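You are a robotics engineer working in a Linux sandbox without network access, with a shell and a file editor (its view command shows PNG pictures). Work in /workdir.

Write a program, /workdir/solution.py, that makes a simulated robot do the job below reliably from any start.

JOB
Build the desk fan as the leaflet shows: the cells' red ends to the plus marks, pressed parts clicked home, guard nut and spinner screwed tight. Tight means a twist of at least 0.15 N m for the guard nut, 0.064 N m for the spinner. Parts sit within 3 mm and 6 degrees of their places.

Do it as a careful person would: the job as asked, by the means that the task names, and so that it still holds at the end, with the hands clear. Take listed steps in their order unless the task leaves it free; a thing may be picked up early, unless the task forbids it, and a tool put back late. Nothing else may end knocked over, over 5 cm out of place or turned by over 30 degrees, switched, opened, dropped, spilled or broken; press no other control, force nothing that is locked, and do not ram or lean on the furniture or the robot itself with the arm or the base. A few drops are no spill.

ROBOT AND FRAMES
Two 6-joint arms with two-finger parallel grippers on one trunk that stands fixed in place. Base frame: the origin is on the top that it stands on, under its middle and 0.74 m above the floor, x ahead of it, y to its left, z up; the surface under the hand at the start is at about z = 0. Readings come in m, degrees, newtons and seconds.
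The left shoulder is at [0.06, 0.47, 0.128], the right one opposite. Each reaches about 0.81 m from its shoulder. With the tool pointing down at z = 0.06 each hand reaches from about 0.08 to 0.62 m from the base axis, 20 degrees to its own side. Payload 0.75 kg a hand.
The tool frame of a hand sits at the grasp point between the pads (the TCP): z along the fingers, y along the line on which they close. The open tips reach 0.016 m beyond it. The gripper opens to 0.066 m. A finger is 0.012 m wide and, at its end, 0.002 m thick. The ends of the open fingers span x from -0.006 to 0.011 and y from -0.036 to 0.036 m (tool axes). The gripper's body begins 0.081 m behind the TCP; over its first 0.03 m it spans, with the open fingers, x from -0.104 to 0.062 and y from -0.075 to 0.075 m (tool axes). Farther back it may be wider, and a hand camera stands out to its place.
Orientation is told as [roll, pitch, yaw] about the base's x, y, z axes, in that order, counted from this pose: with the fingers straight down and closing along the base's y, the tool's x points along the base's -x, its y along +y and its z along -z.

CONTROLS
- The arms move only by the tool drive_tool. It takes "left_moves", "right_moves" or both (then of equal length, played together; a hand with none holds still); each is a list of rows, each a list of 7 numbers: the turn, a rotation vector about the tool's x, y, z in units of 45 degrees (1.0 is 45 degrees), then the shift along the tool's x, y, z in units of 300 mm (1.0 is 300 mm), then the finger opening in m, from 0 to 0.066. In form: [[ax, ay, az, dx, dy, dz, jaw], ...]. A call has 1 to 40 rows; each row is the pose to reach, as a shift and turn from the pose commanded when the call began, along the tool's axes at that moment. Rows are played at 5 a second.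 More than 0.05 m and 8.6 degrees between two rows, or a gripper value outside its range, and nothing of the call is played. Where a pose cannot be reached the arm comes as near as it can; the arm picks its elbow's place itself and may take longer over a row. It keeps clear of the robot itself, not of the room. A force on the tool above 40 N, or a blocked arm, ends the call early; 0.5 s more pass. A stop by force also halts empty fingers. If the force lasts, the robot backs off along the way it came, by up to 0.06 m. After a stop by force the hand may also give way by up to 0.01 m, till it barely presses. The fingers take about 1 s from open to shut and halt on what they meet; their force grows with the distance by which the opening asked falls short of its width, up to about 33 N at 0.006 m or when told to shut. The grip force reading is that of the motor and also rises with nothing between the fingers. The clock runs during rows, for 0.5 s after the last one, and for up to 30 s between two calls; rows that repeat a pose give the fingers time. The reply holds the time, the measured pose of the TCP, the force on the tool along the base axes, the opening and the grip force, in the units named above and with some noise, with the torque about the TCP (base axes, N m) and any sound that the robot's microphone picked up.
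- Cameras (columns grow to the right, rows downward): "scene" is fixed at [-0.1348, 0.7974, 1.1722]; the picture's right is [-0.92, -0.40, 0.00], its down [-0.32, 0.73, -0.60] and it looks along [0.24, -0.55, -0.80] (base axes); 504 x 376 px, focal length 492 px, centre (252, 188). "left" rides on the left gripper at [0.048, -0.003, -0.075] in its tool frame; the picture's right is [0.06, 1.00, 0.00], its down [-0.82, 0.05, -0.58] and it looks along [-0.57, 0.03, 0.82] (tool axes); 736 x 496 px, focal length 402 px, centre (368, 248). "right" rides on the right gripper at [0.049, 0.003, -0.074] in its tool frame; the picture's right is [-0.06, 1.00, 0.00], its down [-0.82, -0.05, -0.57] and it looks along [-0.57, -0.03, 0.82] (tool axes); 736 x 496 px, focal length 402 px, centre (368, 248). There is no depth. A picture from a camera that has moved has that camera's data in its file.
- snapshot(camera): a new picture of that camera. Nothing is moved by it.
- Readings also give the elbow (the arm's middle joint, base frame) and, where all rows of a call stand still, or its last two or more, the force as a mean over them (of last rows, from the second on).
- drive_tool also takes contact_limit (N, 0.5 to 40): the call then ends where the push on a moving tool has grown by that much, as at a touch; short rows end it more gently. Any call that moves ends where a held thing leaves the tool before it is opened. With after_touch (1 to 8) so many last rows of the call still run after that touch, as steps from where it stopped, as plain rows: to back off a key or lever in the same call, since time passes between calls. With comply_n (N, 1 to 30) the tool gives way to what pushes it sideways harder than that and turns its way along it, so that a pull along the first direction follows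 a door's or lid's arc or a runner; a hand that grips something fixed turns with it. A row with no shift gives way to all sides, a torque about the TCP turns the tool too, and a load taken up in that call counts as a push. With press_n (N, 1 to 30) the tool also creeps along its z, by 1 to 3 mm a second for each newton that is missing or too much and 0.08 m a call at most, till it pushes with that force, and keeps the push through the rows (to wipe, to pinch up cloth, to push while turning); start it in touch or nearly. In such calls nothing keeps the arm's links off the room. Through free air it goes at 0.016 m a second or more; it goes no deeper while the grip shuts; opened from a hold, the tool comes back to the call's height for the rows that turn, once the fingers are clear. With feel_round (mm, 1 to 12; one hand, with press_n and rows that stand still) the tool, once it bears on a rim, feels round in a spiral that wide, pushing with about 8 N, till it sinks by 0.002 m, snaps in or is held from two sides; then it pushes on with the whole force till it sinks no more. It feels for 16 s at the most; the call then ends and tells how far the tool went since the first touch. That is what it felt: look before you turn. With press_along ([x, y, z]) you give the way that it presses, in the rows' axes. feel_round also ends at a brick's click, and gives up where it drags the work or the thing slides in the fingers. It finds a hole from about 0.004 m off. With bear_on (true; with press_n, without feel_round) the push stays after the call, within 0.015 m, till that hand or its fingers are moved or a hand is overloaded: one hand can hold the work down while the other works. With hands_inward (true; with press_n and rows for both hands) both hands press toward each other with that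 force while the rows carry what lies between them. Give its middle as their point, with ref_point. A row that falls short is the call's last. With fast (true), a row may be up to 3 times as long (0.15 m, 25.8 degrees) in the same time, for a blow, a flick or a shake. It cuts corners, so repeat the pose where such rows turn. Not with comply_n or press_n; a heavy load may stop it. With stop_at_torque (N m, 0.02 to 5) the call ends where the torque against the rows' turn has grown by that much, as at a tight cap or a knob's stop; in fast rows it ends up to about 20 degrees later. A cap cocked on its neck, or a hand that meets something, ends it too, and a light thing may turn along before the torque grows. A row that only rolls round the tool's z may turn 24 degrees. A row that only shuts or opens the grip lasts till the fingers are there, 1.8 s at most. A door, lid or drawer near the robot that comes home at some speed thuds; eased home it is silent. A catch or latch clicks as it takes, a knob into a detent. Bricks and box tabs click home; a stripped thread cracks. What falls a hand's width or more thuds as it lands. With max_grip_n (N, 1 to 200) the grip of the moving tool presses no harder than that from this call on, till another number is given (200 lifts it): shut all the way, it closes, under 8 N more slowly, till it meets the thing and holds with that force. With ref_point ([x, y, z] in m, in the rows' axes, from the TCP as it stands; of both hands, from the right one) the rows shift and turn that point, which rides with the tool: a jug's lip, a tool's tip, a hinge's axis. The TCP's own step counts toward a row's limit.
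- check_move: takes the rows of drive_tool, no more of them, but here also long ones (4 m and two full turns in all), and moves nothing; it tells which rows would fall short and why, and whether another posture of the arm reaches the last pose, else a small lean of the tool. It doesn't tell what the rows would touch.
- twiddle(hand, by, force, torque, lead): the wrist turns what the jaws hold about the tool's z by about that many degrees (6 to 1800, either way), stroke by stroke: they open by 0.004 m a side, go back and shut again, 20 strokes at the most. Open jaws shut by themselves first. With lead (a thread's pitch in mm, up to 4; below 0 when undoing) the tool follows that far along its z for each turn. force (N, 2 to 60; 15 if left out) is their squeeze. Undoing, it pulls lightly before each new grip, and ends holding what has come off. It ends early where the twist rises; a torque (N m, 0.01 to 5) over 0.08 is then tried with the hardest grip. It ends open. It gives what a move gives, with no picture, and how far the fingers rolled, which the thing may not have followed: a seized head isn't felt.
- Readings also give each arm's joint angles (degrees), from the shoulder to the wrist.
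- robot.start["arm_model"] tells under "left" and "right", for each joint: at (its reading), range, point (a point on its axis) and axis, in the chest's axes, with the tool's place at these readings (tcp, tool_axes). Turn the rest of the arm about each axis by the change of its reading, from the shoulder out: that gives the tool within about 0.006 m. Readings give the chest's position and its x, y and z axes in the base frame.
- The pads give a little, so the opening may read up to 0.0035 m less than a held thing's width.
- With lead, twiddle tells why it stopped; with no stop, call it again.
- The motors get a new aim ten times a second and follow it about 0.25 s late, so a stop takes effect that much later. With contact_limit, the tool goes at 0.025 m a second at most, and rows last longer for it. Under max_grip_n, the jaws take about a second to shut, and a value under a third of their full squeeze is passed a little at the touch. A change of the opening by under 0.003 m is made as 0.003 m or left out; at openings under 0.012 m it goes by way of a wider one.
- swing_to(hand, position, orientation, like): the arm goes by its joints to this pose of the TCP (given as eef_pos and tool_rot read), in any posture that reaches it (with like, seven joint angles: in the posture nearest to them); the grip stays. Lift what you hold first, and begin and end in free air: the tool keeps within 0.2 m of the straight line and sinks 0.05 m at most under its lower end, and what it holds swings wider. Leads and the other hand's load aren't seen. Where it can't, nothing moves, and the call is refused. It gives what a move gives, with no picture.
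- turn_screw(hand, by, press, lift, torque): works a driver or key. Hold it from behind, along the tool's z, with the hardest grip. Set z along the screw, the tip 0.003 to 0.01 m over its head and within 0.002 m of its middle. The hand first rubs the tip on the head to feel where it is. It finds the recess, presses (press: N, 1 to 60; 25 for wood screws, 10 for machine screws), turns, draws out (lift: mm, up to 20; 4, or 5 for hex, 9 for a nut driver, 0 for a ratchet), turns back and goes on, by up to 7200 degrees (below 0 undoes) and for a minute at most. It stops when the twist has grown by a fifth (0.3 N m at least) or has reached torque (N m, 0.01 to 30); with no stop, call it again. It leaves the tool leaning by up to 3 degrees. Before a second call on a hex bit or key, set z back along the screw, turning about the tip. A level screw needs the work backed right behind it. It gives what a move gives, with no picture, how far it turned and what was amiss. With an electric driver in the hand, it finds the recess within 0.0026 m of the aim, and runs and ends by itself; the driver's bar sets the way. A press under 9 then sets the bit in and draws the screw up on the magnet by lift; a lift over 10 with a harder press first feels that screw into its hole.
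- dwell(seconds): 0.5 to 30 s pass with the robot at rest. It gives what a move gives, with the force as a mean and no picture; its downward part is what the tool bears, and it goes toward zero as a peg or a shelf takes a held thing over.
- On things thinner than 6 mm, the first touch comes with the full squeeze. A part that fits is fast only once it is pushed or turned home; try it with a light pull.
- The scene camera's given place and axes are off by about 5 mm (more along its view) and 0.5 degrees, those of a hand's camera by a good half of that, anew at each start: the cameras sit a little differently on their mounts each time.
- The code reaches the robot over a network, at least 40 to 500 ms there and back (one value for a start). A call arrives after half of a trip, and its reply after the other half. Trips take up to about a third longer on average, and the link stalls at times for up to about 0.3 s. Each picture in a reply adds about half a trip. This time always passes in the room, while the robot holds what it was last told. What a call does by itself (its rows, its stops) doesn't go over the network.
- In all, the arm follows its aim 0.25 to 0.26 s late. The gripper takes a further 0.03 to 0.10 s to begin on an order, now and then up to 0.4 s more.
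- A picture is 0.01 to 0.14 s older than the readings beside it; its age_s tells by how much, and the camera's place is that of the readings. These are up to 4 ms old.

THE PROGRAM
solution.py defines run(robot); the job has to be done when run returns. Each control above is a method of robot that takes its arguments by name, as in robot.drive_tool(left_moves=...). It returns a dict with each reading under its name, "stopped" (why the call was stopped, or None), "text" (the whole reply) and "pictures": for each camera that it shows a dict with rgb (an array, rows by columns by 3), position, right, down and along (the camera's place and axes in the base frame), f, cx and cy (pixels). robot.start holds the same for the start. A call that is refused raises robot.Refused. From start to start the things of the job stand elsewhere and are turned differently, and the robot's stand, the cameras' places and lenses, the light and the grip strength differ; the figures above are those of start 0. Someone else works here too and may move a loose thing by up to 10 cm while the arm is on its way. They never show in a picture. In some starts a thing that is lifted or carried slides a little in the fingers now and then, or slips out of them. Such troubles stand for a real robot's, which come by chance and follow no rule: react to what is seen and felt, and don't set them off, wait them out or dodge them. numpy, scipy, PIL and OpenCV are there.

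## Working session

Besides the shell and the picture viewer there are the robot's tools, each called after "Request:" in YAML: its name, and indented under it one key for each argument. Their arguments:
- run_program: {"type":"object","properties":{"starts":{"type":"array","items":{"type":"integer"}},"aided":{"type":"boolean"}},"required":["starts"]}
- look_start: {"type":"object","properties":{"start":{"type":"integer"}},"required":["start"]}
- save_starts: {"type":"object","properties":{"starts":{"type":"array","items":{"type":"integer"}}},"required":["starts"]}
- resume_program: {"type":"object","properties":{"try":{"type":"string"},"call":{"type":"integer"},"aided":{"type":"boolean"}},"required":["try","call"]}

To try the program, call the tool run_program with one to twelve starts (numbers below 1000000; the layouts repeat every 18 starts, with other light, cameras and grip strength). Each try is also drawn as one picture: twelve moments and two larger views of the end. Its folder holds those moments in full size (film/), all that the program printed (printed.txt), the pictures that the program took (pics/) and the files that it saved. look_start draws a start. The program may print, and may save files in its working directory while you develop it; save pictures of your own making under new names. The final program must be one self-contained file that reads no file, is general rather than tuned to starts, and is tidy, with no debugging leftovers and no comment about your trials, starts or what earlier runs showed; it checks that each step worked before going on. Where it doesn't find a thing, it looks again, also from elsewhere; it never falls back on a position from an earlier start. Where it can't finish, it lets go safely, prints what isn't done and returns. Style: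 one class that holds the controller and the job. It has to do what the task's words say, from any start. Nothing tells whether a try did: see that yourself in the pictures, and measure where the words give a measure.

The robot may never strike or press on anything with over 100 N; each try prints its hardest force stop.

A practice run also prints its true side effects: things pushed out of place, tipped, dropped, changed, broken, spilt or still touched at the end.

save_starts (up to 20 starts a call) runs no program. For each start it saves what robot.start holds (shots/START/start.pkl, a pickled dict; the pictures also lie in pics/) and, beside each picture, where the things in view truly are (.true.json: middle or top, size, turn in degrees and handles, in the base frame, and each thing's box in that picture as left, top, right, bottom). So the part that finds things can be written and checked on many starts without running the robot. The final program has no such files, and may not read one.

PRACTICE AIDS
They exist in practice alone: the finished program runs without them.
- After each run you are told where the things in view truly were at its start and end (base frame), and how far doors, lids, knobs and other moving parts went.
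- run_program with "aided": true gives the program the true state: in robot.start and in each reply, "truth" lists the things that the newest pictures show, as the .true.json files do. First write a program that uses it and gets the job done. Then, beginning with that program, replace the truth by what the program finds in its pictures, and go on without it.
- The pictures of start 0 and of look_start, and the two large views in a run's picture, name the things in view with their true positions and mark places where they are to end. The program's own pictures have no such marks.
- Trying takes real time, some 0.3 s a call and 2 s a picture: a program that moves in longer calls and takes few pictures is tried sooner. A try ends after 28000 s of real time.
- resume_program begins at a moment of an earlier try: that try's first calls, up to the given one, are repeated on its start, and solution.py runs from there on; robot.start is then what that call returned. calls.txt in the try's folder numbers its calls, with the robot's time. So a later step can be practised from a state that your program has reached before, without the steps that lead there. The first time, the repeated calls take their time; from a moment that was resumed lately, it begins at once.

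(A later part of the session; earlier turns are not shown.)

```bash
cd /workdir; cat runs/022_start2/dev.txt | cut -c1-260
```

```text
[0 t0 r0 p0] ===== survey
[28 t54 r71 p12] walls [np.float64(400.95000000000005), np.float64(680.0)] fixtures [((22.0), (3.0), (99.0), (48.0)), ((273.0), (154.0), (54.0), (75.0)), ((272.0), (-112.0), (42.0), (36.0)), ((447.0), (554.0), (12.0), (33.0)), ((556.0), (-63.0), (39.0), (18.0)
[28 t54 r71 p12] ===== place_foot
[28 t54 r71 p12] site [240.   5.] 180.0 []
[28 t54 r71 p12] choose foot [241.9  26.3   0. ] right lean 0 gap 44 score 13.9 q [73. 42. 62.  0. 76.  8.]
[30 t89 r83 p13]   sight foot 0.99 0.99 500  [ 0.5 -0.1  0.1]
[32 t91 r84 p14]   sight foot 0.95 0.91 500  [-0.3  0.  -0. ]
[41 t101 r91 p15]   held 0.91 399 [-0.3 -0.   0.9  0.1 -0.1  0.2] gap 24.1
[43 t107 r95 p16]   held 0.88 397 [0.  0.  0.1 0.1 0.  0. ] gap 24.1
[52 t118 r103 p17]   sight foot 0.98 0.97 500  [-0.2  0.1 -0. ]
[54 t123 r106 p18]   sight foot 0.97 0.95 500  [-0.9 -0.1  0. ]
[56 t127 r109 p19]   sight foot 0.98 0.97 500  [-0.1 -0.4  0.2]
[58 t131 r111 p20]   sight foot 0.98 0.96 500  [-0.5 -0.3  0.1]
[60 t139 r115 p21]   sight foot 0.98 0.98 500  [-0.6 -0.3 -0. ]
[63 t149 r120 p22]   sight foot 0.96 0.95 500  [0.  0.5 0.1]
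[65 t153 r123 p23]   sight foot 0.97 0.96 500  [-0.2  0.1 -0. ]
[67 t157 r126 p24]   sight foot 0.97 0.96 500  [-0.   0.3 -0. ]
[69 t165 r130 p25]   sight foot 0.98 0.96 500  [-0.3  0.4  0. ]
[69 t165 r130 p25] calib [-0.8 -0.1  0.3  1.5 -0.8 -3.6  1.1  0.1  1.9  0.1 -0.2  0.1] [-1.  -0.1 -0.1  2.3  1.2 -0.5  0.2  3.5  2.7  0.  -0.2  0.2] 25.0
[69 t165 r130 p25]   truth foot [0.242, 0.036] -180.0 []
[69 t165 r130 p25] ===== cell0
[69 t165 r130 p25] choose cell [341.3 363.3   0. ] left lean 0 gap 38 score 13.8 q [-21.   4. 128.   0.  48. -18.]
[71 t172 r134 p26]   sight cell 0.91 0.94 224  [ 0.2 -0.5  0.2]
[73 t174 r136 p27]   sight cell 0.89 0.91 224  [0.2 0.1 0.1]
[81 t183 r142 p28]   held 0.89 179 [-0.2  0.   0.6  0.1  0.6  0.2] gap 16.4
[83 t187 r146 p29]   held 0.79 179 [-0.5  0.   0.9 -0.  -1.   0.1] gap 16.4
[83 t187 r146 p29]   fan  foot 0.90/350 [-0.5  0.3 -0.6  0.1]
[88 t192 r150 p30]   held 0.80 180 [-0.1  0.1  0.3  0.1 -0.1  0. ] gap 16.4
[88 t192 r150 p30]   fan  foot 0.89/350 [ 0.3 -0.1  0.1 -0. ]
[101 t208 r169 p30]   push l 4 [0.4 0.3 5. ] F [ 4. -7.  8.] 8.5 6.0 5.3
[102 t210 r171 p30]   push l 7 [0.4 0.4 4.7] F [ 2. -6. 10.] 
[103 t211 r173 p30]   push l 11 [0.4 0.8 1.8] F [ 3. -8. 11.] 
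   #104 drive_tool {'heard': 'snap'}
[104 t213 r175 p30]   push l 15 [ 0.2  0.7 -0.1] F [  4. -10.  15.] 
[107 t218 r180 p30]   truth foot [0.242, 0.036] -180.0 [('cell', 1, -44, 38, 0)]
[107 t218 r180 p30] ===== cell1
[107 t218 r180 p30] choose cell [211.2 385.9   0. ] left lean 0 gap 38 score 13.6 q [-28. -19. 153.   0.  46. -39.]
[109 t221 r184 p31]   sight cell 0.98 0.97 175  [-1.1  0.3 -0. ]
[111 t223 r186 p32]   sight cell 0.85 0.87 226  [-0.1  0.1 -0.1]
[119 t233 r195 p33]   held 0.80 183 [-0.7  0.   0.4 -0.1  0.8  0. ] gap 16.4
[121 t240 r205 p34]   held 0.72 187 [-1.2 -0.1  1.2 -0.1  0.1 -0. ] gap 16.4
[121 t240 r205 p34]   fan  foot 0.97/339 cell 0.40/134 [-0.  -1.2 -0.   0.1]
[126 t245 r211 p35]   held 0.74 187 [-1.3 -0.1  1.4  0.   0.2  0. ] gap 16.4
[126 t245 r211 p35]   fan  foot 0.94/350 cell 0.46/122 [ 0.6  0.4  0.1 -0.1]
[136 t258 r225 p35]   push l 4 [-1.7  1.   5.8] F [ 1. -2.  3.] 9.6 9.9
[137 t259 r227 p35]   push l 7 [-1.7  1.1  3.5] F [-1.  0.  8.] 
   #138 drive_tool {'heard': 'snap'}
[138 t261 r229 p35]   push l 11 [-1.7  0.7 -1.5] F [ 2. -7. 12.] 
[141 t266 r233 p35]   truth foot [0.241, 0.037] -180.0 [('cell', -1, -17, 36, 0), ('cell', 0, -44, 20, 0)]
[141 t266 r233 p35] ===== lid0
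[141 t266 r233 p35] choose lid [124.7 171.3   0. ] left lean 0 gap 66 score 8.7 q [-77.   4. 127.   0.  49. -80.]
[143 t273 r239 p36]   sight lid 0.00 0.00 179 BAD [-13.1 -15.3  -0. ]
[143 t273 r239 p36]   sight lid 0.00 0.00 316 BAD [ 15.4 -30.7  -0. ]
   SETBACK the lid is not where it was
[143 t273 r239 p36] RECOVER after the lid is not where it was False
[147 t279 r243 p37] stock ['lid'] [('lid', array([ 45., 182.,   0.]))]
[147 t279 r243 p37] choose lid [ 45.  181.9   0. ] left lean 0 gap 66 score 8.7 q [-94.   1. 131.   0.  48.  80.]
[149 t284 r246 p38]   sight lid 1.00 1.00 206  [0.7 0.  0.2]
[151 t285 r248 p39]   sight lid 1.00 1.00 216  [-0.2  0.3 -0. ]
[161 t297 r255 p40]   held 1.00 181 [-0.1 -0.   0.5  0.  -0.1  0.1] gap 58.1
[163 t304 r260 p41]   held 0.99 178 [ 0.  0. -0.  0. -0. -0.] gap 58.1
[163 t304 r260 p41]   fan  foot 0.78/197 [-0.8 -0.1  0.3 -0.1]
[167 t308 r264 p42]   held 0.98 180 [ 0.   0.1  0.3  0.2 -0.6  0.2] gap 58.1
[167 t308 r264 p42]   fan  foot 0.80/190 [ 0.3 -0.  -0.2  0. ]
[172 t314 r269 p42]   push l 4 [0.1 0.3 1. ] F [ 2. -4.  5.] 5.0 2.2
[173 t316 r270 p42]   push l 7 [ 0.3  0.5 -0.3] F [ 1. -2. 11.] 
   #174 drive_tool {'heard': 'snap'}
[174 t317 r271 p42]   push l 11 [ 0.1  0.1 -1. ] F [ 3. -6. 18.] 
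[177 t322 r274 p42]   truth foot [0.241, 0.037] -180.0 [('cell', 0, -17, 19, 0), ('cell', 0, -44, 20, 0), ('lid', -1, -31, 40, 0)]
[177 t322 r274 p42] ===== knob0
[177 t322 r274 p42] choose knob [444.8 351.9   0. ] left lean 0 gap 42 score 14.0 q [-17.  20. 104.   0.  56.  -5.]
[179 t326 r277 p43]   sight knob 0.93 1.00 152  [ 0.4 -0.5 -2.8]
[181 t328 r278 p44]   sight knob 0.79 0.98 178  [-0.1 -0.   7.3]
[188 t336 r283 p45]   held 0.77 111 [ 0.2  0.1  1.  -0.3  0.7 -0. ] gap 20.6
[190 t341 r287 p46]   held 0.82 111 [ 0.1  0.  -0.2 -0.2 -0.2  0. ] gap 20.6
[190 t341 r287 p46]   fan  foot 0.97/349 [0.  0.3 0.1 0. ]
[194 t345 r291 p47]   held 0.81 111 [ 0.   0.  -0.  -0.2 -0.   0. ] gap 20.6
[194 t345 r291 p47]   fan  foot 0.96/320 [-0.  -0.1  0.   0. ]
[201 t354 r298 p47]   push l 4 [0.2 0.3 1.1] F [-0.  1.  4.] 8.1 5.2 3.5
[202 t356 r299 p47]   push l 7 [-0.1  0.3 -0. ] F [  3. -10.  15.] 
   #203 drive_tool {'heard': 'snap'}
[203 t357 r301 p47]   push l 11 [-0.1  0.3 -0.9] F [  3. -15.  17.] 
[206 t362 r305 p47]   truth foot [0.241, 0.037] -180.0 [('lid', 0, -30, 24, 0), ('knob', 48, 54, 49, -25)]
[206 t362 r305 p47] ===== yoke0
[206 t362 r305 p47] choose yoke [424.5  70.5   0. ] left lean 0 gap 42 score 13.8 q [-47.  44.  59.   0.  77. -24.]
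[208 t365 r307 p48]   sight yoke 0.93 0.94 310  [-0.3 -0.   0. ]
[210 t367 r308 p49]   sight yoke 0.91 0.91 335  [-0.2  0.2  0. ]
[220 t378 r315 p50]   held 0.74 318 [ 0.5 -0.   0.1 -0.5  0.2 -0.1] gap 20.6
[222 t382 r318 p51]   held 0.82 318 [-0.1  0.   0.1 -0.  -0.1 -0. ] gap 20.6
[222 t382 r318 p51]   fan  foot 1.00/26 lid 0.99/127 [ 0.1 -0.4 -0.4 -0.1]
[229 t389 r325 p52]   held 0.77 318 [ 0.  0.  0. -0.  0.  0.] gap 20.6
[229 t389 r325 p52]   fan  foot 1.00/57 lid 0.96/157 [-0.4  0.   0.  -0. ]
[240 t403 r334 p52]   push l 4 [-0.5  0.1  6. ] F [ 1. -2.  5.] 14.8 11.6 9.7 9.6
[241 t405 r336 p52]   push l 7 [-0.6  0.2  1.1] F [ 1. -6.  6.] 
[242 t407 r337 p52]   push l 11 [-0.5  0.3 -0.5] F [-1.  4. 13.] 
[243 t408 r338 p52]   push l 15 [-0.5  0.4 -0.7] F [  5. -14.  23.] 
   #244 drive_tool {'heard': 'snap'}
[244 t410 r340 p52]   push l 19 [-0.4  0.2 -1.6] F [  3. -10.  23.] 
[247 t415 r342 p52]   truth foot [0.241, 0.038] -180.0 [('knob', 48, 55, 29, -24), ('yoke', 0, 33, 76, 0)]
[247 t415 r342 p52] ===== pod0
[247 t415 r342 p52] choose pod [ 335.  -325.2    0. ] right lean 0 gap 66 score 12.7 q [ 28.   3. 124.   0.  53.  28.]
[250 t422 r346 p53]   sight pod 0.78 0.93 500  [ 0.6 -0.4 -0.2]
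[252 t424 r347 p54]   sight pod 0.83 0.88 500  [-0.  -0.1  0. ]
[259 t432 r352 p55]   held 0.82 500 [ 0.2 -0.1 -0.   0.2 -0.2  0. ] gap 50.8
[261 t437 r356 p56]   held 0.85 500 [-0.1 -0.  -0.   0.   0.   0. ] gap 50.8
[261 t437 r356 p56]   fan  foot 1.00/90 lid 1.00/112 yoke 0.77/26 [ 0.5 -0.8 -0.1 -0.1]
[264 t440 r358 p57]   held 0.85 500 [-0. -0.  0.  0.  0. -0.] gap 50.8
[264 t440 r358 p57]   fan  foot 1.00/89 lid 1.00/116 yoke 0.81/26 [0.  0.1 0.3 0.1]
[275 t454 r368 p57]   push r 4 [-0.1 -0.2 -0.4] F [-2. -8.  4.] 13.4 9.6 6.0 2.7 0.5
[276 t456 r370 p57]   push r 7 [-0.1 -0.3 -0.5] F [-1. -1. 12.] 
[277 t458 r371 p57]   push r 11 [-0.1 -0.3 -0.5] F [ 1.  4. 17.] 
[278 t459 r373 p57]   push r 15 [-0.2 -0.3 -0.6] F [ 1.  6. 18.] 
[279 t461 r374 p57]   push r 19 [-0.2 -0.3 -0.7] F [ 1.  5. 22.] 
   #280 drive_tool {'heard': 'snap'}
[280 t462 r375 p57]   push r 23 [ 0.1 -0.1 -1.9] F [ 6. 19. 31.] 
[283 t467 r378 p57]   truth foot [0.241, 0.038] -180.0 [('yoke', 0, 33, 50, 0), ('pod', -1, 34, 118, -180)]
[283 t467 r378 p57] ===== backguard0
[283 t467 r378 p57] choose back guard [414.6 204.7   0. ] left lean 0 gap 23 score 13.5 q [-43.  17. 106.   0.  57.  48.]
[286 t476 r383 p58]   sight back guard 0.93 0.93 500  [-0.1 -0.3 -0. ]
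[288 t478 r385 p59]   sight back guard 0.93 0.92 500  [-0.3  0.1  0. ]
[298 t489 r391 p60]   held 0.88 342 [-0.2 -0.   0.9 -0.4 -0.2  0.8] gap 2.1
[300 t495 r397 p61]   held 0.88 344 [-0.   0.   0.3  0.   0.  -0. ] gap 2.1
[300 t495 r397 p61]   fan  foot 0.91/117 lid 0.70/159 yoke 0.73/197 pod 0.65/344 [ 0.5  0.4 -0.3 -0. ]
[304 t499 r401 p62]   held 0.87 344 [ 0.  -0.   0.1 -0.   0.   0. ] gap 2.1
[304 t499 r401 p62]   fan  foot 0.90/100 lid 0.70/159 yoke 0.73/194 pod 0.72/350 [-0.4 -0.   0.1 -0.1]
[314 t512 r412 p62]   push l 3 [-0.4  0.9 -0.7] F [ 1. -3.  7.] 12.0 8.0 5.6 4.0 0.9
[315 t514 r413 p62]   push l 3 [-0.6  0.4 -2.5] F [1. 0. 8.] 
[316 t515 r415 p62]   push l 4 [-0.3  1.2 -4.5] F [ 2. -5. 13.] 
[320 t520 r419 p63]   fan  foot 0.97/117 lid 0.67/189 knob 0.12/25 yoke 0.72/213 pod 0.85/305 back  0.91/350 [ 0.5  0.1 -0.3  0.1] miss back guard [-0.5 -0.  -1.3 -0.2  0.   0. ] rise 0.0
[320 t520 r419 p63]   truth foot [0.241, 0.038] -180.0 [('back guard', 0, 33, 114, 0), ('pod', 0, 33, 92, -180)]
[320 t520 r419 p63] ===== nut0
[320 t520 r419 p63] choose nut [ 388.9 -401.8    0. ] right lean 0 gap 58 score 13.9 q [ 12.  10. 120.   0.  50.   9.]
[323 t529 r423 p64]   sight nut 0.96 0.99 312  [ 1.3 -0.   4.3]
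[325 t532 r424 p65]   sight nut 0.97 1.00 334  [0.1 0.1 0.7]
[333 t540 r430 p66]   held 0.94 298 [-0.3 -0.  -0.6  0.2 -0.3  0. ] gap 36.0
[335 t546 r435 p67]   held 0.93 297 [-0.1 -0.   0.1 -0.  -0.2 -0. ] gap 36.0
[335 t546 r435 p67]   fan  foot 0.92/170 lid 0.96/100 knob 0.91/68 yoke 0.79/151 pod 0.92/162 back  0.93/350 [-0.7 -0.6 -0.   0.1]
[337 t548 r437 p68]   held 0.93 297 [ 0.  0. -0.  0.  0.  0.] gap 36.0
[337 t548 r437 p68]   fan  foot 0.92/172 lid 0.95/102 knob 0.92/59 yoke 0.84/149 pod 0.89/163 back  0.91/350 [-0.1 -0.1  0.3 -0.1]
[351 t566 r452 p68]   push r 3 [0.2 0.1 5.4] F [-3. -7.  4.] 12.1 8.2 7.7 5.4 5.4
[352 t567 r453 p68]   push r 3 [0.2 0.1 5.3] F [-2. -6.  4.] 
[353 t569 r455 p68]   push r 4 [0.1 0.1 5.3] F [ -6. -13.   2.] 
[357 t574 r460 p69]   fan  foot 0.93/243 lid 0.94/181 knob 0.81/58 yoke 0.87/137 pod 0.89/184 back  0.93/350 nut 0.90/280 [-0.3  0.2  0.1 -0. ] miss nut [ 0.5  0.  -0.3  0.  -0.   0. ] rise 5.34
[359 t580 r464 p70]   fan  foot 0.93/114 lid 0.70/122 yoke 0.71/84 pod 0.76/165 back  0.93/350 nut 0.91/291 [ 1.   0.3 -0.3  0.1] miss nut [-0.4  0.4 -0.4  0.1  0.5  0. ] rise 5.34
[371 t609 r487 p70]   stroke False 119:0.07 [-1.5  0.  -1.3]
[376 t617 r492 p71]   fan  foot 0.93/106 lid 0.81/134 yoke 0.77/83 pod 0.79/151 back  0.89/350 nut 0.92/286 [-0.3 -0.1 -0.  -0. ] miss nut [-0.4  0.3 -0.3 -0.1  0.3  0. ] rise 4.59
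[386 t643 r514 p71]   stroke False 119:0.04 [ 1.  -0.5 -1. ]
[391 t650 r519 p72]   fan  foot 0.90/121 lid 0.83/129 yoke 0.83/60 pod 0.81/151 back  0.90/350 nut 0.92/280 [ 0.2  1.7 -0.1 -0.5] miss nut [-0.4  0.4 -0.6  0.1  0.3  0. ] rise 3.92
[401 t678 r542 p72]   stroke False 120:0.08 [-0.7  0.  -0.9]
[406 t685 r547 p73]   fan  foot 0.90/111 lid 0.85/139 yoke 0.82/77 pod 0.73/154 back  0.92/350 nut 0.93/285 [-0.1 -0.1  0.  -0. ] miss nut [-0.4  0.3 -0.5 -0.2  0.4  0. ] rise 3.17
[413 t708 r568 p73]   stroke False 120:0.05 [-0.6 -0.3 -0.8]
[418 t716 r576 p74]   fan  foot 0.92/109 lid 0.89/137 yoke 0.71/76 pod 0.75/160 back  0.92/350 nut 0.94/281 [0.2 0.1 0.3 0. ] miss nut [-0.4  0.3 -0.4 -0.1  0.3  0. ] rise 2.44
[430 t746 r603 p74]   stroke False 120:0.03 [ 0.8 -0.2 -0.9]
[435 t753 r610 p75]   fan  foot 0.92/106 lid 0.87/140 yoke 0.73/86 pod 0.79/165 back  0.89/350 nut 0.90/282 [ 0.1 -0.2 -0.3 -0. ] miss nut [-0.4  0.3 -0.8 -0.1  0.3  0. ] rise 1.63
[445 t780 r637 p75]   stroke False 120:0.04 [-0.4 -0.2 -0.9]
[450 t788 r644 p76]   fan  foot 0.93/110 lid 0.87/135 yoke 0.77/75 pod 0.84/182 back  0.89/350 nut 0.87/282 [0.  0.4 0.1 0. ] miss nut [-0.3  0.3 -0.7 -0.1  0.2 -0. ] rise 0.79
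[463 t817 r678 p76]   stroke False 120:0.08 [-0.6 -0.1 -1.1]
[468 t824 r684 p77]   fan  foot 0.92/133 lid 0.89/131 yoke 0.76/68 pod 0.88/182 back  0.89/350 nut 0.90/282 [-0.5 -0.1 -0.1 -0. ] miss nut [-0.3  0.3 -0.8 -0.1  0.3 -0. ] rise 0.0
[475 t848 r717 p77]   stroke False 120:0.10 [-0.5  0.  -1.2]
[480 t856 r725 p78]   fan  foot 0.96/113 lid 0.88/137 yoke 0.72/80 pod 0.88/186 back  0.87/350 nut 0.92/275 [ 0.4 -0.   0.1 -0. ] miss nut [-0.3  0.2 -1.4 -0.2  0.2 -0. ] rise 0.0
   #486 drive_tool {'stopped': 'stopped in row 7 (right hand): the torque grew by the amount asked; the commanded pose is now the measured one'}
[495 t878 r755 p78]   stroke True -101:0.08 -98:0.17 -96:0.19 -93:0.24 -90:0.26 -87:0.44 -84:0.46 [ 0.3 -0.  -0.6]
[502 t894 r766 p79]   fan  foot 0.95/224 lid 0.87/350 knob 0.85/73 yoke 0.73/206 pod 0.93/186 back  0.95/350 nut 0.96/269 [ 0.1 -0.8  0.5 -0.1]
[503 t894 r767 p80]   fan NOMATCH  [0. 0. 0. 0.] miss nut [0. 0. 0. 0. 0. 0.] rise 0.0
[506 t902 r772 p81]   fan  foot 0.94/180 lid 0.94/192 knob 0.82/98 yoke 0.85/280 pod 0.93/246 back  0.95/350 nut 0.92/220 [-0.2 -0.4 -0.2  0. ] miss nut [ 1.  -0.1 -1.9  0.2  0.2 -0. ] rise 0.0
[506 t902 r772 p81]   truth foot [0.241, 0.036] 179.0 [('back guard', 0, 33, 114, 0), ('nut', -1, 33, 101, 53)]
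[506 t902 r772 p81] ===== propeller0
[506 t902 r772 p81] choose propeller [545.9 431.5   0. ] left lean 0 gap 48 score 13.8 q [-5. 33. 80.  0. 67. 20.]
[509 t910 r776 p82]   sight propeller 0.95 0.95 500  [-0.2 -1.1 -0.2]
[511 t912 r778 p83]   sight propeller 0.93 0.93 464  [ 0.4 -0.1 -0.1]
[518 t919 r784 p84]   held 0.86 382 [-0.   0.   1.2  0.2  0.  -0. ] gap 26.9
[520 t927 r791 p85]   held 0.85 382 [-0.  -0.   0.1 -0.1 -0.   0. ] gap 26.9
[520 t927 r791 p85]   fan NOMATCH  [0. 0. 0. 0.]
[523 t938 r804 p86]   fan  foot 0.95/240 lid 0.90/164 knob 0.90/144 yoke 0.87/271 pod 0.90/242 back  0.93/350 nut 0.91/270 [-0.4  1.6 -0.   0. ]
   SETBACK the fan had moved
[523 t938 r804 p86] RECOVER after the fan had moved False
[528 t951 r819 p87]   held 0.87 386 [-0.2  0.   0.  -0.   0.  -4.8] gap 26.6
[528 t951 r819 p87]   fan NOMATCH  [0. 0. 0. 0.]
[531 t962 r833 p88]   fan  foot 0.94/234 lid 0.91/165 knob 0.91/145 yoke 0.90/269 pod 0.90/242 back  0.95/350 nut 0.93/271 [-0.5  1.9 -0.1 -0. ]
   SETBACK the fan had moved
[531 t962 r833 p88] RECOVER after the fan had moved True
[534 t970 r842 p89]   held 0.87 385 [-0.1  0.  -0.1  0.1 -0.  -0.1] gap 26.6
[543 t981 r853 p90]   sight propeller 0.95 0.95 488  [0.2 0.1 0.1]
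[543 t981 r853 p90] choose propeller [519.2 420.7  -0. ] left lean 0 gap 48 score 13.8 q [-6. 29. 88.  0. 64. 19.]
[545 t982 r854 p91]   sight propeller 0.95 0.95 488  [-0.3  0.2  0.1]
[547 t984 r857 p92]   sight propeller 0.93 0.93 468  [ 0.2 -0.3 -0.1]
[556 t994 r864 p93]   held 0.87 380 [-0.8  0.1  1.   0.1 -0.1  0. ] gap 26.9
[558 t1002 r872 p94]   held 0.84 379 [-0.  -0.   0.1 -0.1 -0.1 -0. ] gap 26.9
[558 t1002 r872 p94]   fan NOMATCH  [0. 0. 0. 0.]
[561 t1012 r884 p95]   fan  foot 0.93/241 lid 0.92/162 knob 0.87/140 yoke 0.90/274 pod 0.87/247 back  0.95/350 nut 0.95/268 [ 0.2  1.6 -0.1 -0.1]
   SETBACK the fan had moved
[561 t1012 r884 p95] RECOVER after the fan had moved False
[566 t1026 r896 p96]   held 0.86 379 [-0.2 -0.  -0.  -0.  -0.  -0.1] gap 26.9
[566 t1026 r896 p96]   fan NOMATCH  [0. 0. 0. 0.]
[569 t1036 r907 p97]   fan  foot 0.96/234 lid 0.92/167 knob 0.89/146 yoke 0.88/285 pod 0.87/241 back  0.94/350 nut 0.94/269 [0.7 1.3 0.  0. ]
   SETBACK the fan had moved
[569 t1036 r907 p97] RECOVER after the fan had moved False
[574 t1050 r918 p98]   held 0.86 388 [-0.2 -0.   0.   0.1 -0.  -5.4] gap 26.6
[574 t1050 r919 p98]   fan NOMATCH  [0. 0. 0. 0.]
[577 t1060 r929 p99]   fan  foot 0.95/239 lid 0.92/165 knob 0.85/144 yoke 0.87/271 pod 0.90/243 back  0.95/350 nut 0.92/269 [0.  0.3 0.1 0. ]
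   SETBACK the fan had moved
[577 t1060 r929 p99] RECOVER after the fan had moved True
[580 t1068 r936 p100]   held 0.87 366 [-0.1 -0.1 -0.   0.1  0.  -6.8] gap 25.9
[589 t1080 r945 p101]   sight propeller 0.94 0.94 500  [ 0.  -0.5  0.2]
[589 t1080 r945 p101] choose propeller [520.2 421.4  -0. ] left lean 0 gap 48 score 13.8 q [-6. 29. 88.  0. 64. 19.]
[591 t1081 r946 p102]   sight propeller 0.96 0.95 494  [-0.1  0.   0.1]
[593 t1084 r948 p103]   sight propeller 0.93 0.92 456  [-0.1 -0.  -0. ]
[600 t1091 r953 p104]   held 0.86 384 [0.7 0.1 0.9 0.2 0.3 0.1] gap 26.9
[602 t1099 r959 p105]   held 0.84 384 [-0.  -0.   0.1 -0.1 -0.  -0. ] gap 26.9
[602 t1099 r959 p105]   fan NOMATCH  [0. 0. 0. 0.]
[605 t1110 r968 p106]   fan  foot 0.95/240 lid 0.89/162 knob 0.90/141 yoke 0.89/272 pod 0.89/243 back  0.93/350 nut 0.93/268 [-0.7  1.7 -0.2  0. ]
   SETBACK the fan had moved
[605 t1110 r968 p106] RECOVER after the fan had moved False
[610 t1123 r977 p107]   held 0.87 386 [-0.2  0.   0.   0.  -0.  -2.6] gap 26.6
[610 t1123 r977 p107]   fan NOMATCH  [0. 0. 0. 0.]
[613 t1133 r985 p108]   fan  foot 0.95/244 lid 0.94/164 knob 0.88/139 yoke 0.90/273 pod 0.88/246 back  0.96/350 nut 0.91/269 [-1.3  0.9 -0.1 -0. ]
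   SETBACK the fan had moved
[613 t1133 r985 p108] RECOVER after the fan had moved False
[618 t1147 r994 p109]   held 0.85 386 [-0.2 -0.  -0.  -0.  -0.1 -0.1] gap 26.6
[618 t1147 r994 p109]   fan NOMATCH  [0. 0. 0. 0.]
[621 t1158 r1002 p110]   fan  foot 0.96/228 lid 0.92/167 knob 0.88/144 yoke 0.86/276 pod 0.88/240 back  0.94/350 nut 0.96/270 [ 0.1  1.2  0.3 -0. ]
   SETBACK the fan had moved
[621 t1158 r1002 p110]   truth foot [0.241, 0.036] 179.0 [('back guard', 0, 33, 114, 0), ('nut', -1, 33, 101, 53)]
[624 t1165 r1007 p111]   held 0.90 384 [-0.1  0.  -0.1  0.1  0.  -0.1] gap 26.6
[636 t1180 r1016 p112]   sight propeller 0.94 0.94 472  [0.  0.3 0.2]
[637 t1183 r1017 p112] END [('fitting the propeller', 'install', 'propeller', 0)] cpu 67.46
```

```bash
cd /workdir
grep -n "" runs/022_start4/dev.txt | cut -c1-230 | sed -n '1,150p' | grep -v "sight foot"; cat dev/show.py
```

```text
1:[0 t0 r0 p0] ===== survey
2:[28 t57 r75 p12] walls [np.float64(398.52000000000004), np.float64(677.0)] fixtures [((21.0), (0.0), (99.0), (45.0)), ((270.0), (206.0), (54.0), (75.0)), ((272.0), (-63.0), (45.0), (36.0))]
3:[28 t57 r75 p12] ===== place_foot
4:[28 t57 r76 p12] site [240.   5.] 180.0 ['cell']
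5:[28 t57 r76 p12] choose cell [196.2 138.    0. ] left lean 0 gap 38 score 13.5 q [-67.  13. 115.   0.  52. -45.]
6:[31 t96 r90 p13]   sight cell 0.84 0.90 227  [-0.9  0.7  0.2]
7:[33 t99 r92 p14]   sight cell 0.84 0.89 226  [-0.  -0.1  0.1]
8:[43 t111 r99 p15]   held 0.87 186 [ 0.2 -0.   1.2 -0.1  0.8 -0. ] gap 16.6
9:[45 t114 r102 p16]   held 0.89 186 [-0.   0.  -0.1 -0.1 -0.1 -0. ] gap 16.6
10:[55 t128 r110 p17]   sight cell 0.86 0.89 226  [-0.3  0.1 -0.1]
11:[55 t128 r110 p17] choose foot [325.8  74.8   0. ] left lean 0 gap 44 score 13.6 q [-59.  27.  89.   0.  64.  37.]
14:[69 t147 r122 p20]   held 0.93 500 [ 0.8 -0.   1.5 -0.1  0.2 -0.1] gap 24.3
15:[71 t152 r127 p21]   held 0.94 500 [-0. -0.  0. -0. -0. -0.] gap 24.3
25:[96 t211 r168 p30] calib [ 0.2  0.1 -0.3  0.5  2.3  0.3  1.7 -1.3 -5.3 -0.  -0.3 -0. ] [ 0.5  0.1 -0.3 -0.4  0.5  0.1  0.3  2.2 -4.5  0.1 -0.   0. ] 26.28
26:[96 t211 r168 p30]   truth foot [0.243, 0.036] 179.0 []
27:[96 t211 r168 p30] ===== cell0
28:[96 t211 r168 p30] choose cell [119.4 139.2   0. ] left lean 0 gap 38 score 13.4 q [-79.   9. 120.   0.  50. -57.]
29:[99 t221 r177 p31]   sight cell 0.83 0.91 228  [-0.   0.2 -0.1]
30:[101 t224 r180 p32]   sight cell 0.86 0.89 228  [0.1 0.1 0.1]
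31:[111 t236 r191 p33]   held 0.87 182 [ 0.2  0.1  1.4  0.   0.8 -0.2] gap 16.3
32:[113 t243 r199 p34]   held 0.72 186 [-1.2 -0.1  1.1 -0.   0.6 -0.1] gap 16.3
33:[113 t243 r199 p34]   fan  foot 0.93/350 [ 0.7 -0.6 -1.8 -0. ]
34:[118 t248 r206 p35]   held 0.74 186 [-1.  -0.   0.8  0.   0.9  0. ] gap 16.3
35:[118 t248 r206 p35]   fan  foot 0.92/350 [-0.3  0.   0.1  0. ]
36:[128 t262 r222 p35]   push l 4 [-1.5 -0.9  4.3] F [ 0. -1.  8.] 10.5 8.5 4.9
37:[129 t264 r224 p35]   push l 7 [-1.5 -0.4  3.6] F [ 1. -2. 11.] 
38:[130 t266 r226 p35]   push l 11 [-1.7 -0.2  2.6] F [ 1. -5. 16.] 
39:[131 t267 r228 p35]   push l 15 [-1.7 -0.3  1.8] F [ 2. -5. 21.] 
40:[132 t269 r230 p35]   push l 19 [-1.7 -0.2  1.2] F [  1. -10.  24.] 
41:[133 t271 r232 p35]   push l 23 [-1.8 -0.1  0.3] F [-2.  0. 23.] 
42:[134 t272 r234 p35]   push l 27 [-2.1  0.1 -0.2] F [ 1. -9. 26.] 
43:[138 t278 r240 p36]   fan  foot 0.93/350 cell 0.86/232 [-0.1  0.3 -0.  -0.2] miss cell [-0.3 -0.1  2.1 -0.3  6.1 -0.6] rise 0.0
44:[140 t283 r243 p37]   fan  foot 0.96/350 cell 0.97/198 [-0.6  0.1  0.6 -0.1] miss cell [-1.  -0.   4.5 -0.   8.2 -1.5] rise 0.0
45:   SETBACK the cell sits askew
46:[140 t283 r243 p37] RECOVER after the cell sits askew False
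47:[142 t286 r244 p37] choose cell [241.9  81.2  13.5] left lean 0 gap 23 score 7.8 q [-68.  20. 101.   9.  56. -71.]
48:[144 t289 r247 p38]   fan  foot 0.98/350 ? 0.99/175 [-0.2 -0.2 -0.5 -0.1] miss cell [-1.8 -0.1  3.1 -0.3 10.5 -0.6] rise 0.0
49:[146 t292 r248 p39]   fan  foot 0.95/350 ? 0.87/224 [-0.  -0.4 -0.2  0.1] miss cell [-3.  -0.2  2.2 -0.7 11.9 -0.7] rise 0.0
50:[153 t300 r254 p40]   held 0.81 182 [ 0.6  0.1 -1.5  0.2  1.3 -0. ] gap 16.6
51:[155 t302 r256 p41]   held 0.82 183 [ 0.   0.   0.1  0.   0.  -0. ] gap 16.6
52:[155 t302 r256 p41]   fan  foot 0.95/350 [ 0.3  0.2 -0.1  0. ]
53:[158 t305 r259 p42]   held 0.79 183 [ 0.2  0.  -0.3  0.1  0.5  0. ] gap 16.6
54:[158 t305 r259 p42]   fan  foot 0.95/350 [-0.3 -0.1  0.2  0. ]
55:[170 t321 r270 p42]   push l 4 [0.  0.3 4.1] F [ 3. -7.  8.] 9.3 7.8 5.0
56:[171 t323 r271 p42]   push l 7 [-0.   0.6  3.6] F [ 2. -8. 10.] 
57:[172 t324 r273 p42]   push l 11 [0.1 0.7 0.1] F [0. 1. 9.] 
58:   #173 drive_tool {'heard': 'snap'}
59:[173 t326 r274 p42]   push l 15 [-0.2  0.6 -1.5] F [  5. -11.  20.] 
60:[176 t331 r277 p42]   truth foot [0.244, 0.036] 179.0 [('cell', 2, -44, 41, -1)]
61:[176 t331 r277 p42] ===== cell1
62:[176 t331 r277 p42] choose cell [100.4 200.7   0. ] left lean 0 gap 38 score 13.3 q [-81.  -1. 134.   0.  47. -68.]
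63:[178 t334 r280 p43]   sight cell 0.00 0.00 165 BAD [ 9.2 21.3  0.2]
64:[178 t334 r280 p43]   sight cell 0.09 0.09 110 BAD [25.7 33.4  5.7]
65:   SETBACK the cell is not where it was
66:[178 t334 r280 p43] RECOVER after the cell is not where it was False
67:[182 t341 r283 p44] stock ['cell'] [('cell', array([ 36., 158.,   0.]))]
68:[182 t341 r283 p44] choose cell [ 35.9 158.4   0. ] left lean 0 gap 38 score 13.2 q [-95.   5. 126.   0.  49.  85.]
69:[184 t346 r286 p45]   sight cell 0.83 0.86 228  [0.7 0.5 0.6]
70:[186 t348 r288 p46]   sight cell 0.87 0.87 228  [ 0.1 -0.3  0.1]
71:[196 t360 r294 p47]   held 0.81 183 [ 0.1  0.   1.8 -0.1  1.1  0.3] gap 16.0
72:[198 t364 r298 p48]   held 0.71 182 [-1.7 -0.1  1.8  0.  -0.2 -0.3] gap 16.0
73:[198 t364 r298 p48]   fan  foot 0.97/350 cell 0.70/137 [ 0.9 -0.8 -0.1  0.1]
74:[201 t367 r301 p49]   held 0.74 185 [-0.9 -0.   1.   0.1  0.2  0.1] gap 16.0
75:[201 t367 r301 p49]   fan  foot 0.94/350 cell 0.78/129 [ 0.1 -0.  -0.1  0.1]
76:[210 t379 r310 p49]   push l 4 [-1.7 -0.4  3.5] F [-4.  7.  9.] 8.1 6.5 3.8
77:[211 t381 r312 p49]   push l 7 [-1.9  0.1  3.1] F [  4. -11.  16.] 
78:[212 t383 r313 p49]   push l 11 [-1.9  0.1  3.1] F [-0. -2. 15.] 
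79:[213 t384 r314 p49]   push l 15 [-1.9  0.1  3. ] F [ 0. -2. 20.] 
80:[214 t386 r316 p49]   push l 19 [-1.9  0.2  2.9] F [ 2. -9. 26.] 
81:[215 t388 r317 p49]   push l 23 [-2.   0.2  2.8] F [ 3. -9. 29.] 
82:[216 t389 r319 p49]   push l 27 [-2.1  0.3  2.7] F [ 2. -8. 30.] 
83:[220 t395 r323 p50]   fan  foot 0.94/350 cell 0.82/154 cell 0.84/230 [-0.6  0.   0.2 -0.4] miss cell [ 0.3 -0.2  0.4 -0.4  5.2  0.7] rise 0.0
84:[222 t400 r326 p51]   fan  foot 0.95/350 cell 0.82/226 cell 0.96/196 [-0.8  0.2  0.7 -0.1] miss cell [-0.8  0.4  3.9 -0.3  6.8 -1.1] rise 0.0
85:   SETBACK the cell sits askew
86:[222 t400 r326 p51] RECOVER after the cell sits askew True
87:[224 t403 r327 p51] choose cell [241.8  54.7  12.9] left lean 0 gap 23 score 7.8 q [-69.  25.  93.   7.  60. -71.]
88:[226 t407 r330 p52]   fan  foot 0.98/350 cell 0.79/226 ? 0.99/202 [ 0.  -0.2 -0.6 -0.1] miss cell [-1.3  0.2  4.6 -0.2  9.4  0.6] rise 0.0
89:[228 t409 r331 p53]   fan  foot 0.96/350 cell 0.74/170 ? 0.98/180 [-0.1 -0.1 -0.   0.1] miss cell [-2.9 -0.3  2.5  0.2 11.9  0.5] rise 0.0
90:[240 t424 r340 p54]   held 0.80 182 [-0.1  0.  -1.5  0.2  1.1  0. ] gap 16.6
91:[242 t426 r342 p55]   held 0.81 182 [ 0.1 -0.  -0.   0.   0.1 -0.1] gap 16.6
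92:[242 t426 r342 p55]   fan  foot 0.97/350 cell 0.77/172 [ 0.8 -0.8  0.   0.3]
93:[249 t434 r348 p56]   held 0.79 182 [-0.1  0.2  0.3  0.1 -0.   0.1] gap 16.6
94:[249 t434 r349 p56]   fan  foot 0.99/350 cell 0.61/146 [-0.3 -0.3 -0.3  0. ]
95:[260 t449 r359 p56]   push l 4 [0.2 0.1 2.8] F [ 4. -5. 10.] 7.2 5.3 3.6
96:[261 t451 r360 p56]   push l 7 [0.3 0.7 0.3] F [ 4. -6.  9.] 
97:   #262 drive_tool {'heard': 'snap'}
98:[262 t453 r361 p56]   push l 11 [ 0.3  0.6 -1.6] F [ 4. -8. 14.] 
99:[265 t458 r364 p56]   truth foot [0.243, 0.038] 179.0 [('cell', 0, -17, 38, 0), ('cell', 0, -44, 19, 0)]
100:[265 t458 r364 p56] ===== lid0
101:[265 t458 r364 p56] choose lid [101.  284.6   0. ] left lean 0 gap 66 score 9.3 q [-78. -16. 149.   0.  47.  19.]
102:[267 t462 r366 p57]   sight lid 1.00 1.00 205  [ 1.1 -0.4 -0. ]
103:[269 t465 r368 p58]   sight lid 1.00 1.00 306  [ 0.5 -0.3  0. ]
104:[276 t473 r374 p59]   held 0.97 321 [-0.2  0.   1.2 -0.2  0.2 -0.1] gap 58.2
105:[278 t478 r378 p60]   held 0.92 320 [-0.1  0.   0.  -0.1 -0.  -0.1] gap 58.2
106:[278 t478 r378 p60]   fan  foot 0.91/196 [ 0.3 -0.3  0.4 -0.3]
107:[283 t484 r382 p61]   held 0.92 320 [-0.  0.  0. -0.  0. -0.] gap 58.2
108:[283 t484 r382 p61]   fan  foot 0.93/193 [0.  0.3 0.  0.1]
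109:[288 t491 r388 p61]   push l 4 [ 0.4  0.2 -1. ] F [ 1. -2.  9.] 5.3 1.5
110:[289 t493 r390 p61]   push l 7 [ 0.3  0.2 -1.1] F [-0.  0. 11.] 
111:   #290 drive_tool {'heard': 'snap'}
112:[290 t494 r391 p61]   push l 11 [-0.   0.  -2.1] F [  3. -10.  20.] 
113:[293 t500 r395 p61]   truth foot [0.243, 0.038] 179.0 [('cell', -1, -17, 20, 0), ('cell', 0, -44, 19, 0), ('lid', 0, -31, 42, 179)]
114:[293 t500 r395 p61] ===== knob0
115:[293 t500 r395 p61] choose knob [438.3 140.6   0. ] left lean 0 gap 42 score 14.0 q [-41.  36.  75.   0.  68.  -2.]
116:[295 t504 r397 p62]   sight knob 0.94 0.99 175  [-0.6  0.9 -4. ]
117:[297 t506 r399 p63]   sight knob 0.83 0.99 179  [0.  0.2 2.5]
118:[307 t519 r407 p64]   held 0.87 109 [-0.6  0.1  0.3 -0.1  0.6 -0. ] gap 20.5
119:[309 t523 r410 p65]   held 0.69 108 [ 0.1  0.  -0.4 -0.1 -0.2  0. ] gap 20.5
120:[309 t523 r410 p65]   fan  foot 0.93/350 lid 1.00/39 [ 0.3  0.6 -0.6  0.1]
121:[316 t531 r416 p66]   held 0.74 108 [ 0.1  0.  -0.2 -0.1 -0.1  0. ] gap 20.5
122:[316 t531 r416 p66]   fan  foot 0.90/318 lid 1.00/35 [-0.1 -0.1  0.2 -0.1]
123:[325 t544 r425 p66]   push l 4 [-0.1  0.3 -0.6] F [ 1. -1.  4.] 7.4 5.2 2.7
124:[326 t545 r426 p66]   push l 7 [-0.1  0.3 -1.8] F [-0.  2.  9.] 
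125:   #327 drive_tool {'heard': 'snap'}
126:[327 t547 r428 p66]   push l 11 [-0.2  0.3 -3. ] F [  3. -14.  18.] 
127:[330 t553 r432 p66]   truth foot [0.243, 0.038] 179.0 [('lid', 0, -30, 24, -180), ('knob', 48, 54, 51, -109)]
128:[330 t553 r432 p66] ===== yoke0
129:[330 t553 r432 p66] choose yoke [ 387.6 -248.8    0. ] right lean 0 gap 42 score 13.7 q [ 34.  18. 106.   0.  57.  27.]
130:[333 t560 r436 p67]   sight yoke 0.97 0.97 325  [ 0.   0.1 -0. ]
131:[335 t562 r437 p68]   sight yoke 0.95 0.96 342  [ 0.4  0.2 -0. ]
132:[347 t577 r445 p69]   held 0.87 319 [ 0.2 -0.1 -0.4  0.5 -0.   0.1] gap 20.8
133:[349 t581 r448 p70]   held 0.81 319 [-0.1 -0.   0.1  0.  -0.   0. ] gap 20.8
134:[349 t581 r448 p70]   fan  foot 1.00/81 lid 1.00/152 knob 1.00/32 [-0.4  0.5  2.7 -0.2]
135:[352 t584 r450 p71]   held 0.82 319 [-0. -0.  0.  0. -0.  0.] gap 20.8
136:[352 t584 r451 p71]   fan  foot 1.00/60 lid 1.00/140 knob 1.00/27 [-0.1 -0.1 -0.5  0.1]
137:[366 t603 r464 p71]   push r 4 [-0.   0.   0.7] F [ 0.  2. 13.] 13.0 8.9 7.7 3.5 0.9
138:[367 t605 r465 p71]   push r 7 [-0.   0.   0.7] F [-3. -8. 11.] 
139:[368 t606 r466 p71]   push r 11 [-0.1 -0.1  0.6] F [-1. -0. 16.] 
140:   #369 drive_tool {'heard': 'snap'}
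141:[369 t608 r468 p71]   push r 15 [-0.3 -0.3 -0.2] F [ 6. 12. 23.] 
142:[372 t614 r471 p71]   truth foot [0.243, 0.039] 179.0 [('knob', 48, 54, 29, -109), ('yoke', 0, 33, 76, 0)]
143:[372 t614 r471 p71] ===== pod0
144:[372 t614 r471 p71] choose pod [ 296.8 -268.4    0. ] right lean 0 gap 66 score 12.7 q [ 41.   3. 124.   0.  53. -29.]
145:[374 t618 r474 p72]   sight pod 0.80 0.93 500  [ 0.4  0.  -0.1]
146:[376 t621 r476 p73]   sight pod 0.83 0.91 500  [0.1 0.2 0. ]
147:[383 t630 r481 p74]   held 0.79 500 [0.3 0.  0.3 0.  0.  0.1] gap 50.9
148:[385 t636 r485 p75]   held 0.87 500 [-0.  -0.  -0.1  0.1 -0.   0. ] gap 50.9
149:[385 t636 r485 p75]   fan  foot 1.00/101 lid 0.89/138 yoke 0.75/40 [0.5 0.2 0.2 0.1]
150:[389 t640 r488 p76]   held 0.86 500 [-0.  0.  0. -0. -0. -0.] gap 50.9
import sys,pickle,glob,cv2,numpy as np
sys.path.insert(0,'/workdir/dev'); from mont import mont
# show.py run cols scale x0,y0,x1,y1 n1 n2 ...   (suffix r = turn upside down)
run,cols,scale=sys.argv[1],int(sys.argv[2]),float(sys.argv[3]); x0,y0,x1,y1=map(int,sys.argv[4].split(','))
ims=[];names=[]
for n in sys.argv[5:]:
    f=glob.glob(f'/workdir/runs/{run}*/{int(n.rstrip("r")):03d}_*.pkl')[0]; im=pickle.load(open(f,'rb'))['pic']['rgb'][y0:y1,x0:x1,::-1]
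    if n.endswith('r'): im=im[::-1,::-1]
    ims.append((255*(im/255.)**0.85).astype(np.uint8)); names.append(f.split('/')[-1][:-4])
cv2.imwrite('/workdir/dev/m1.png',mont(ims,cols,scale,names))
```

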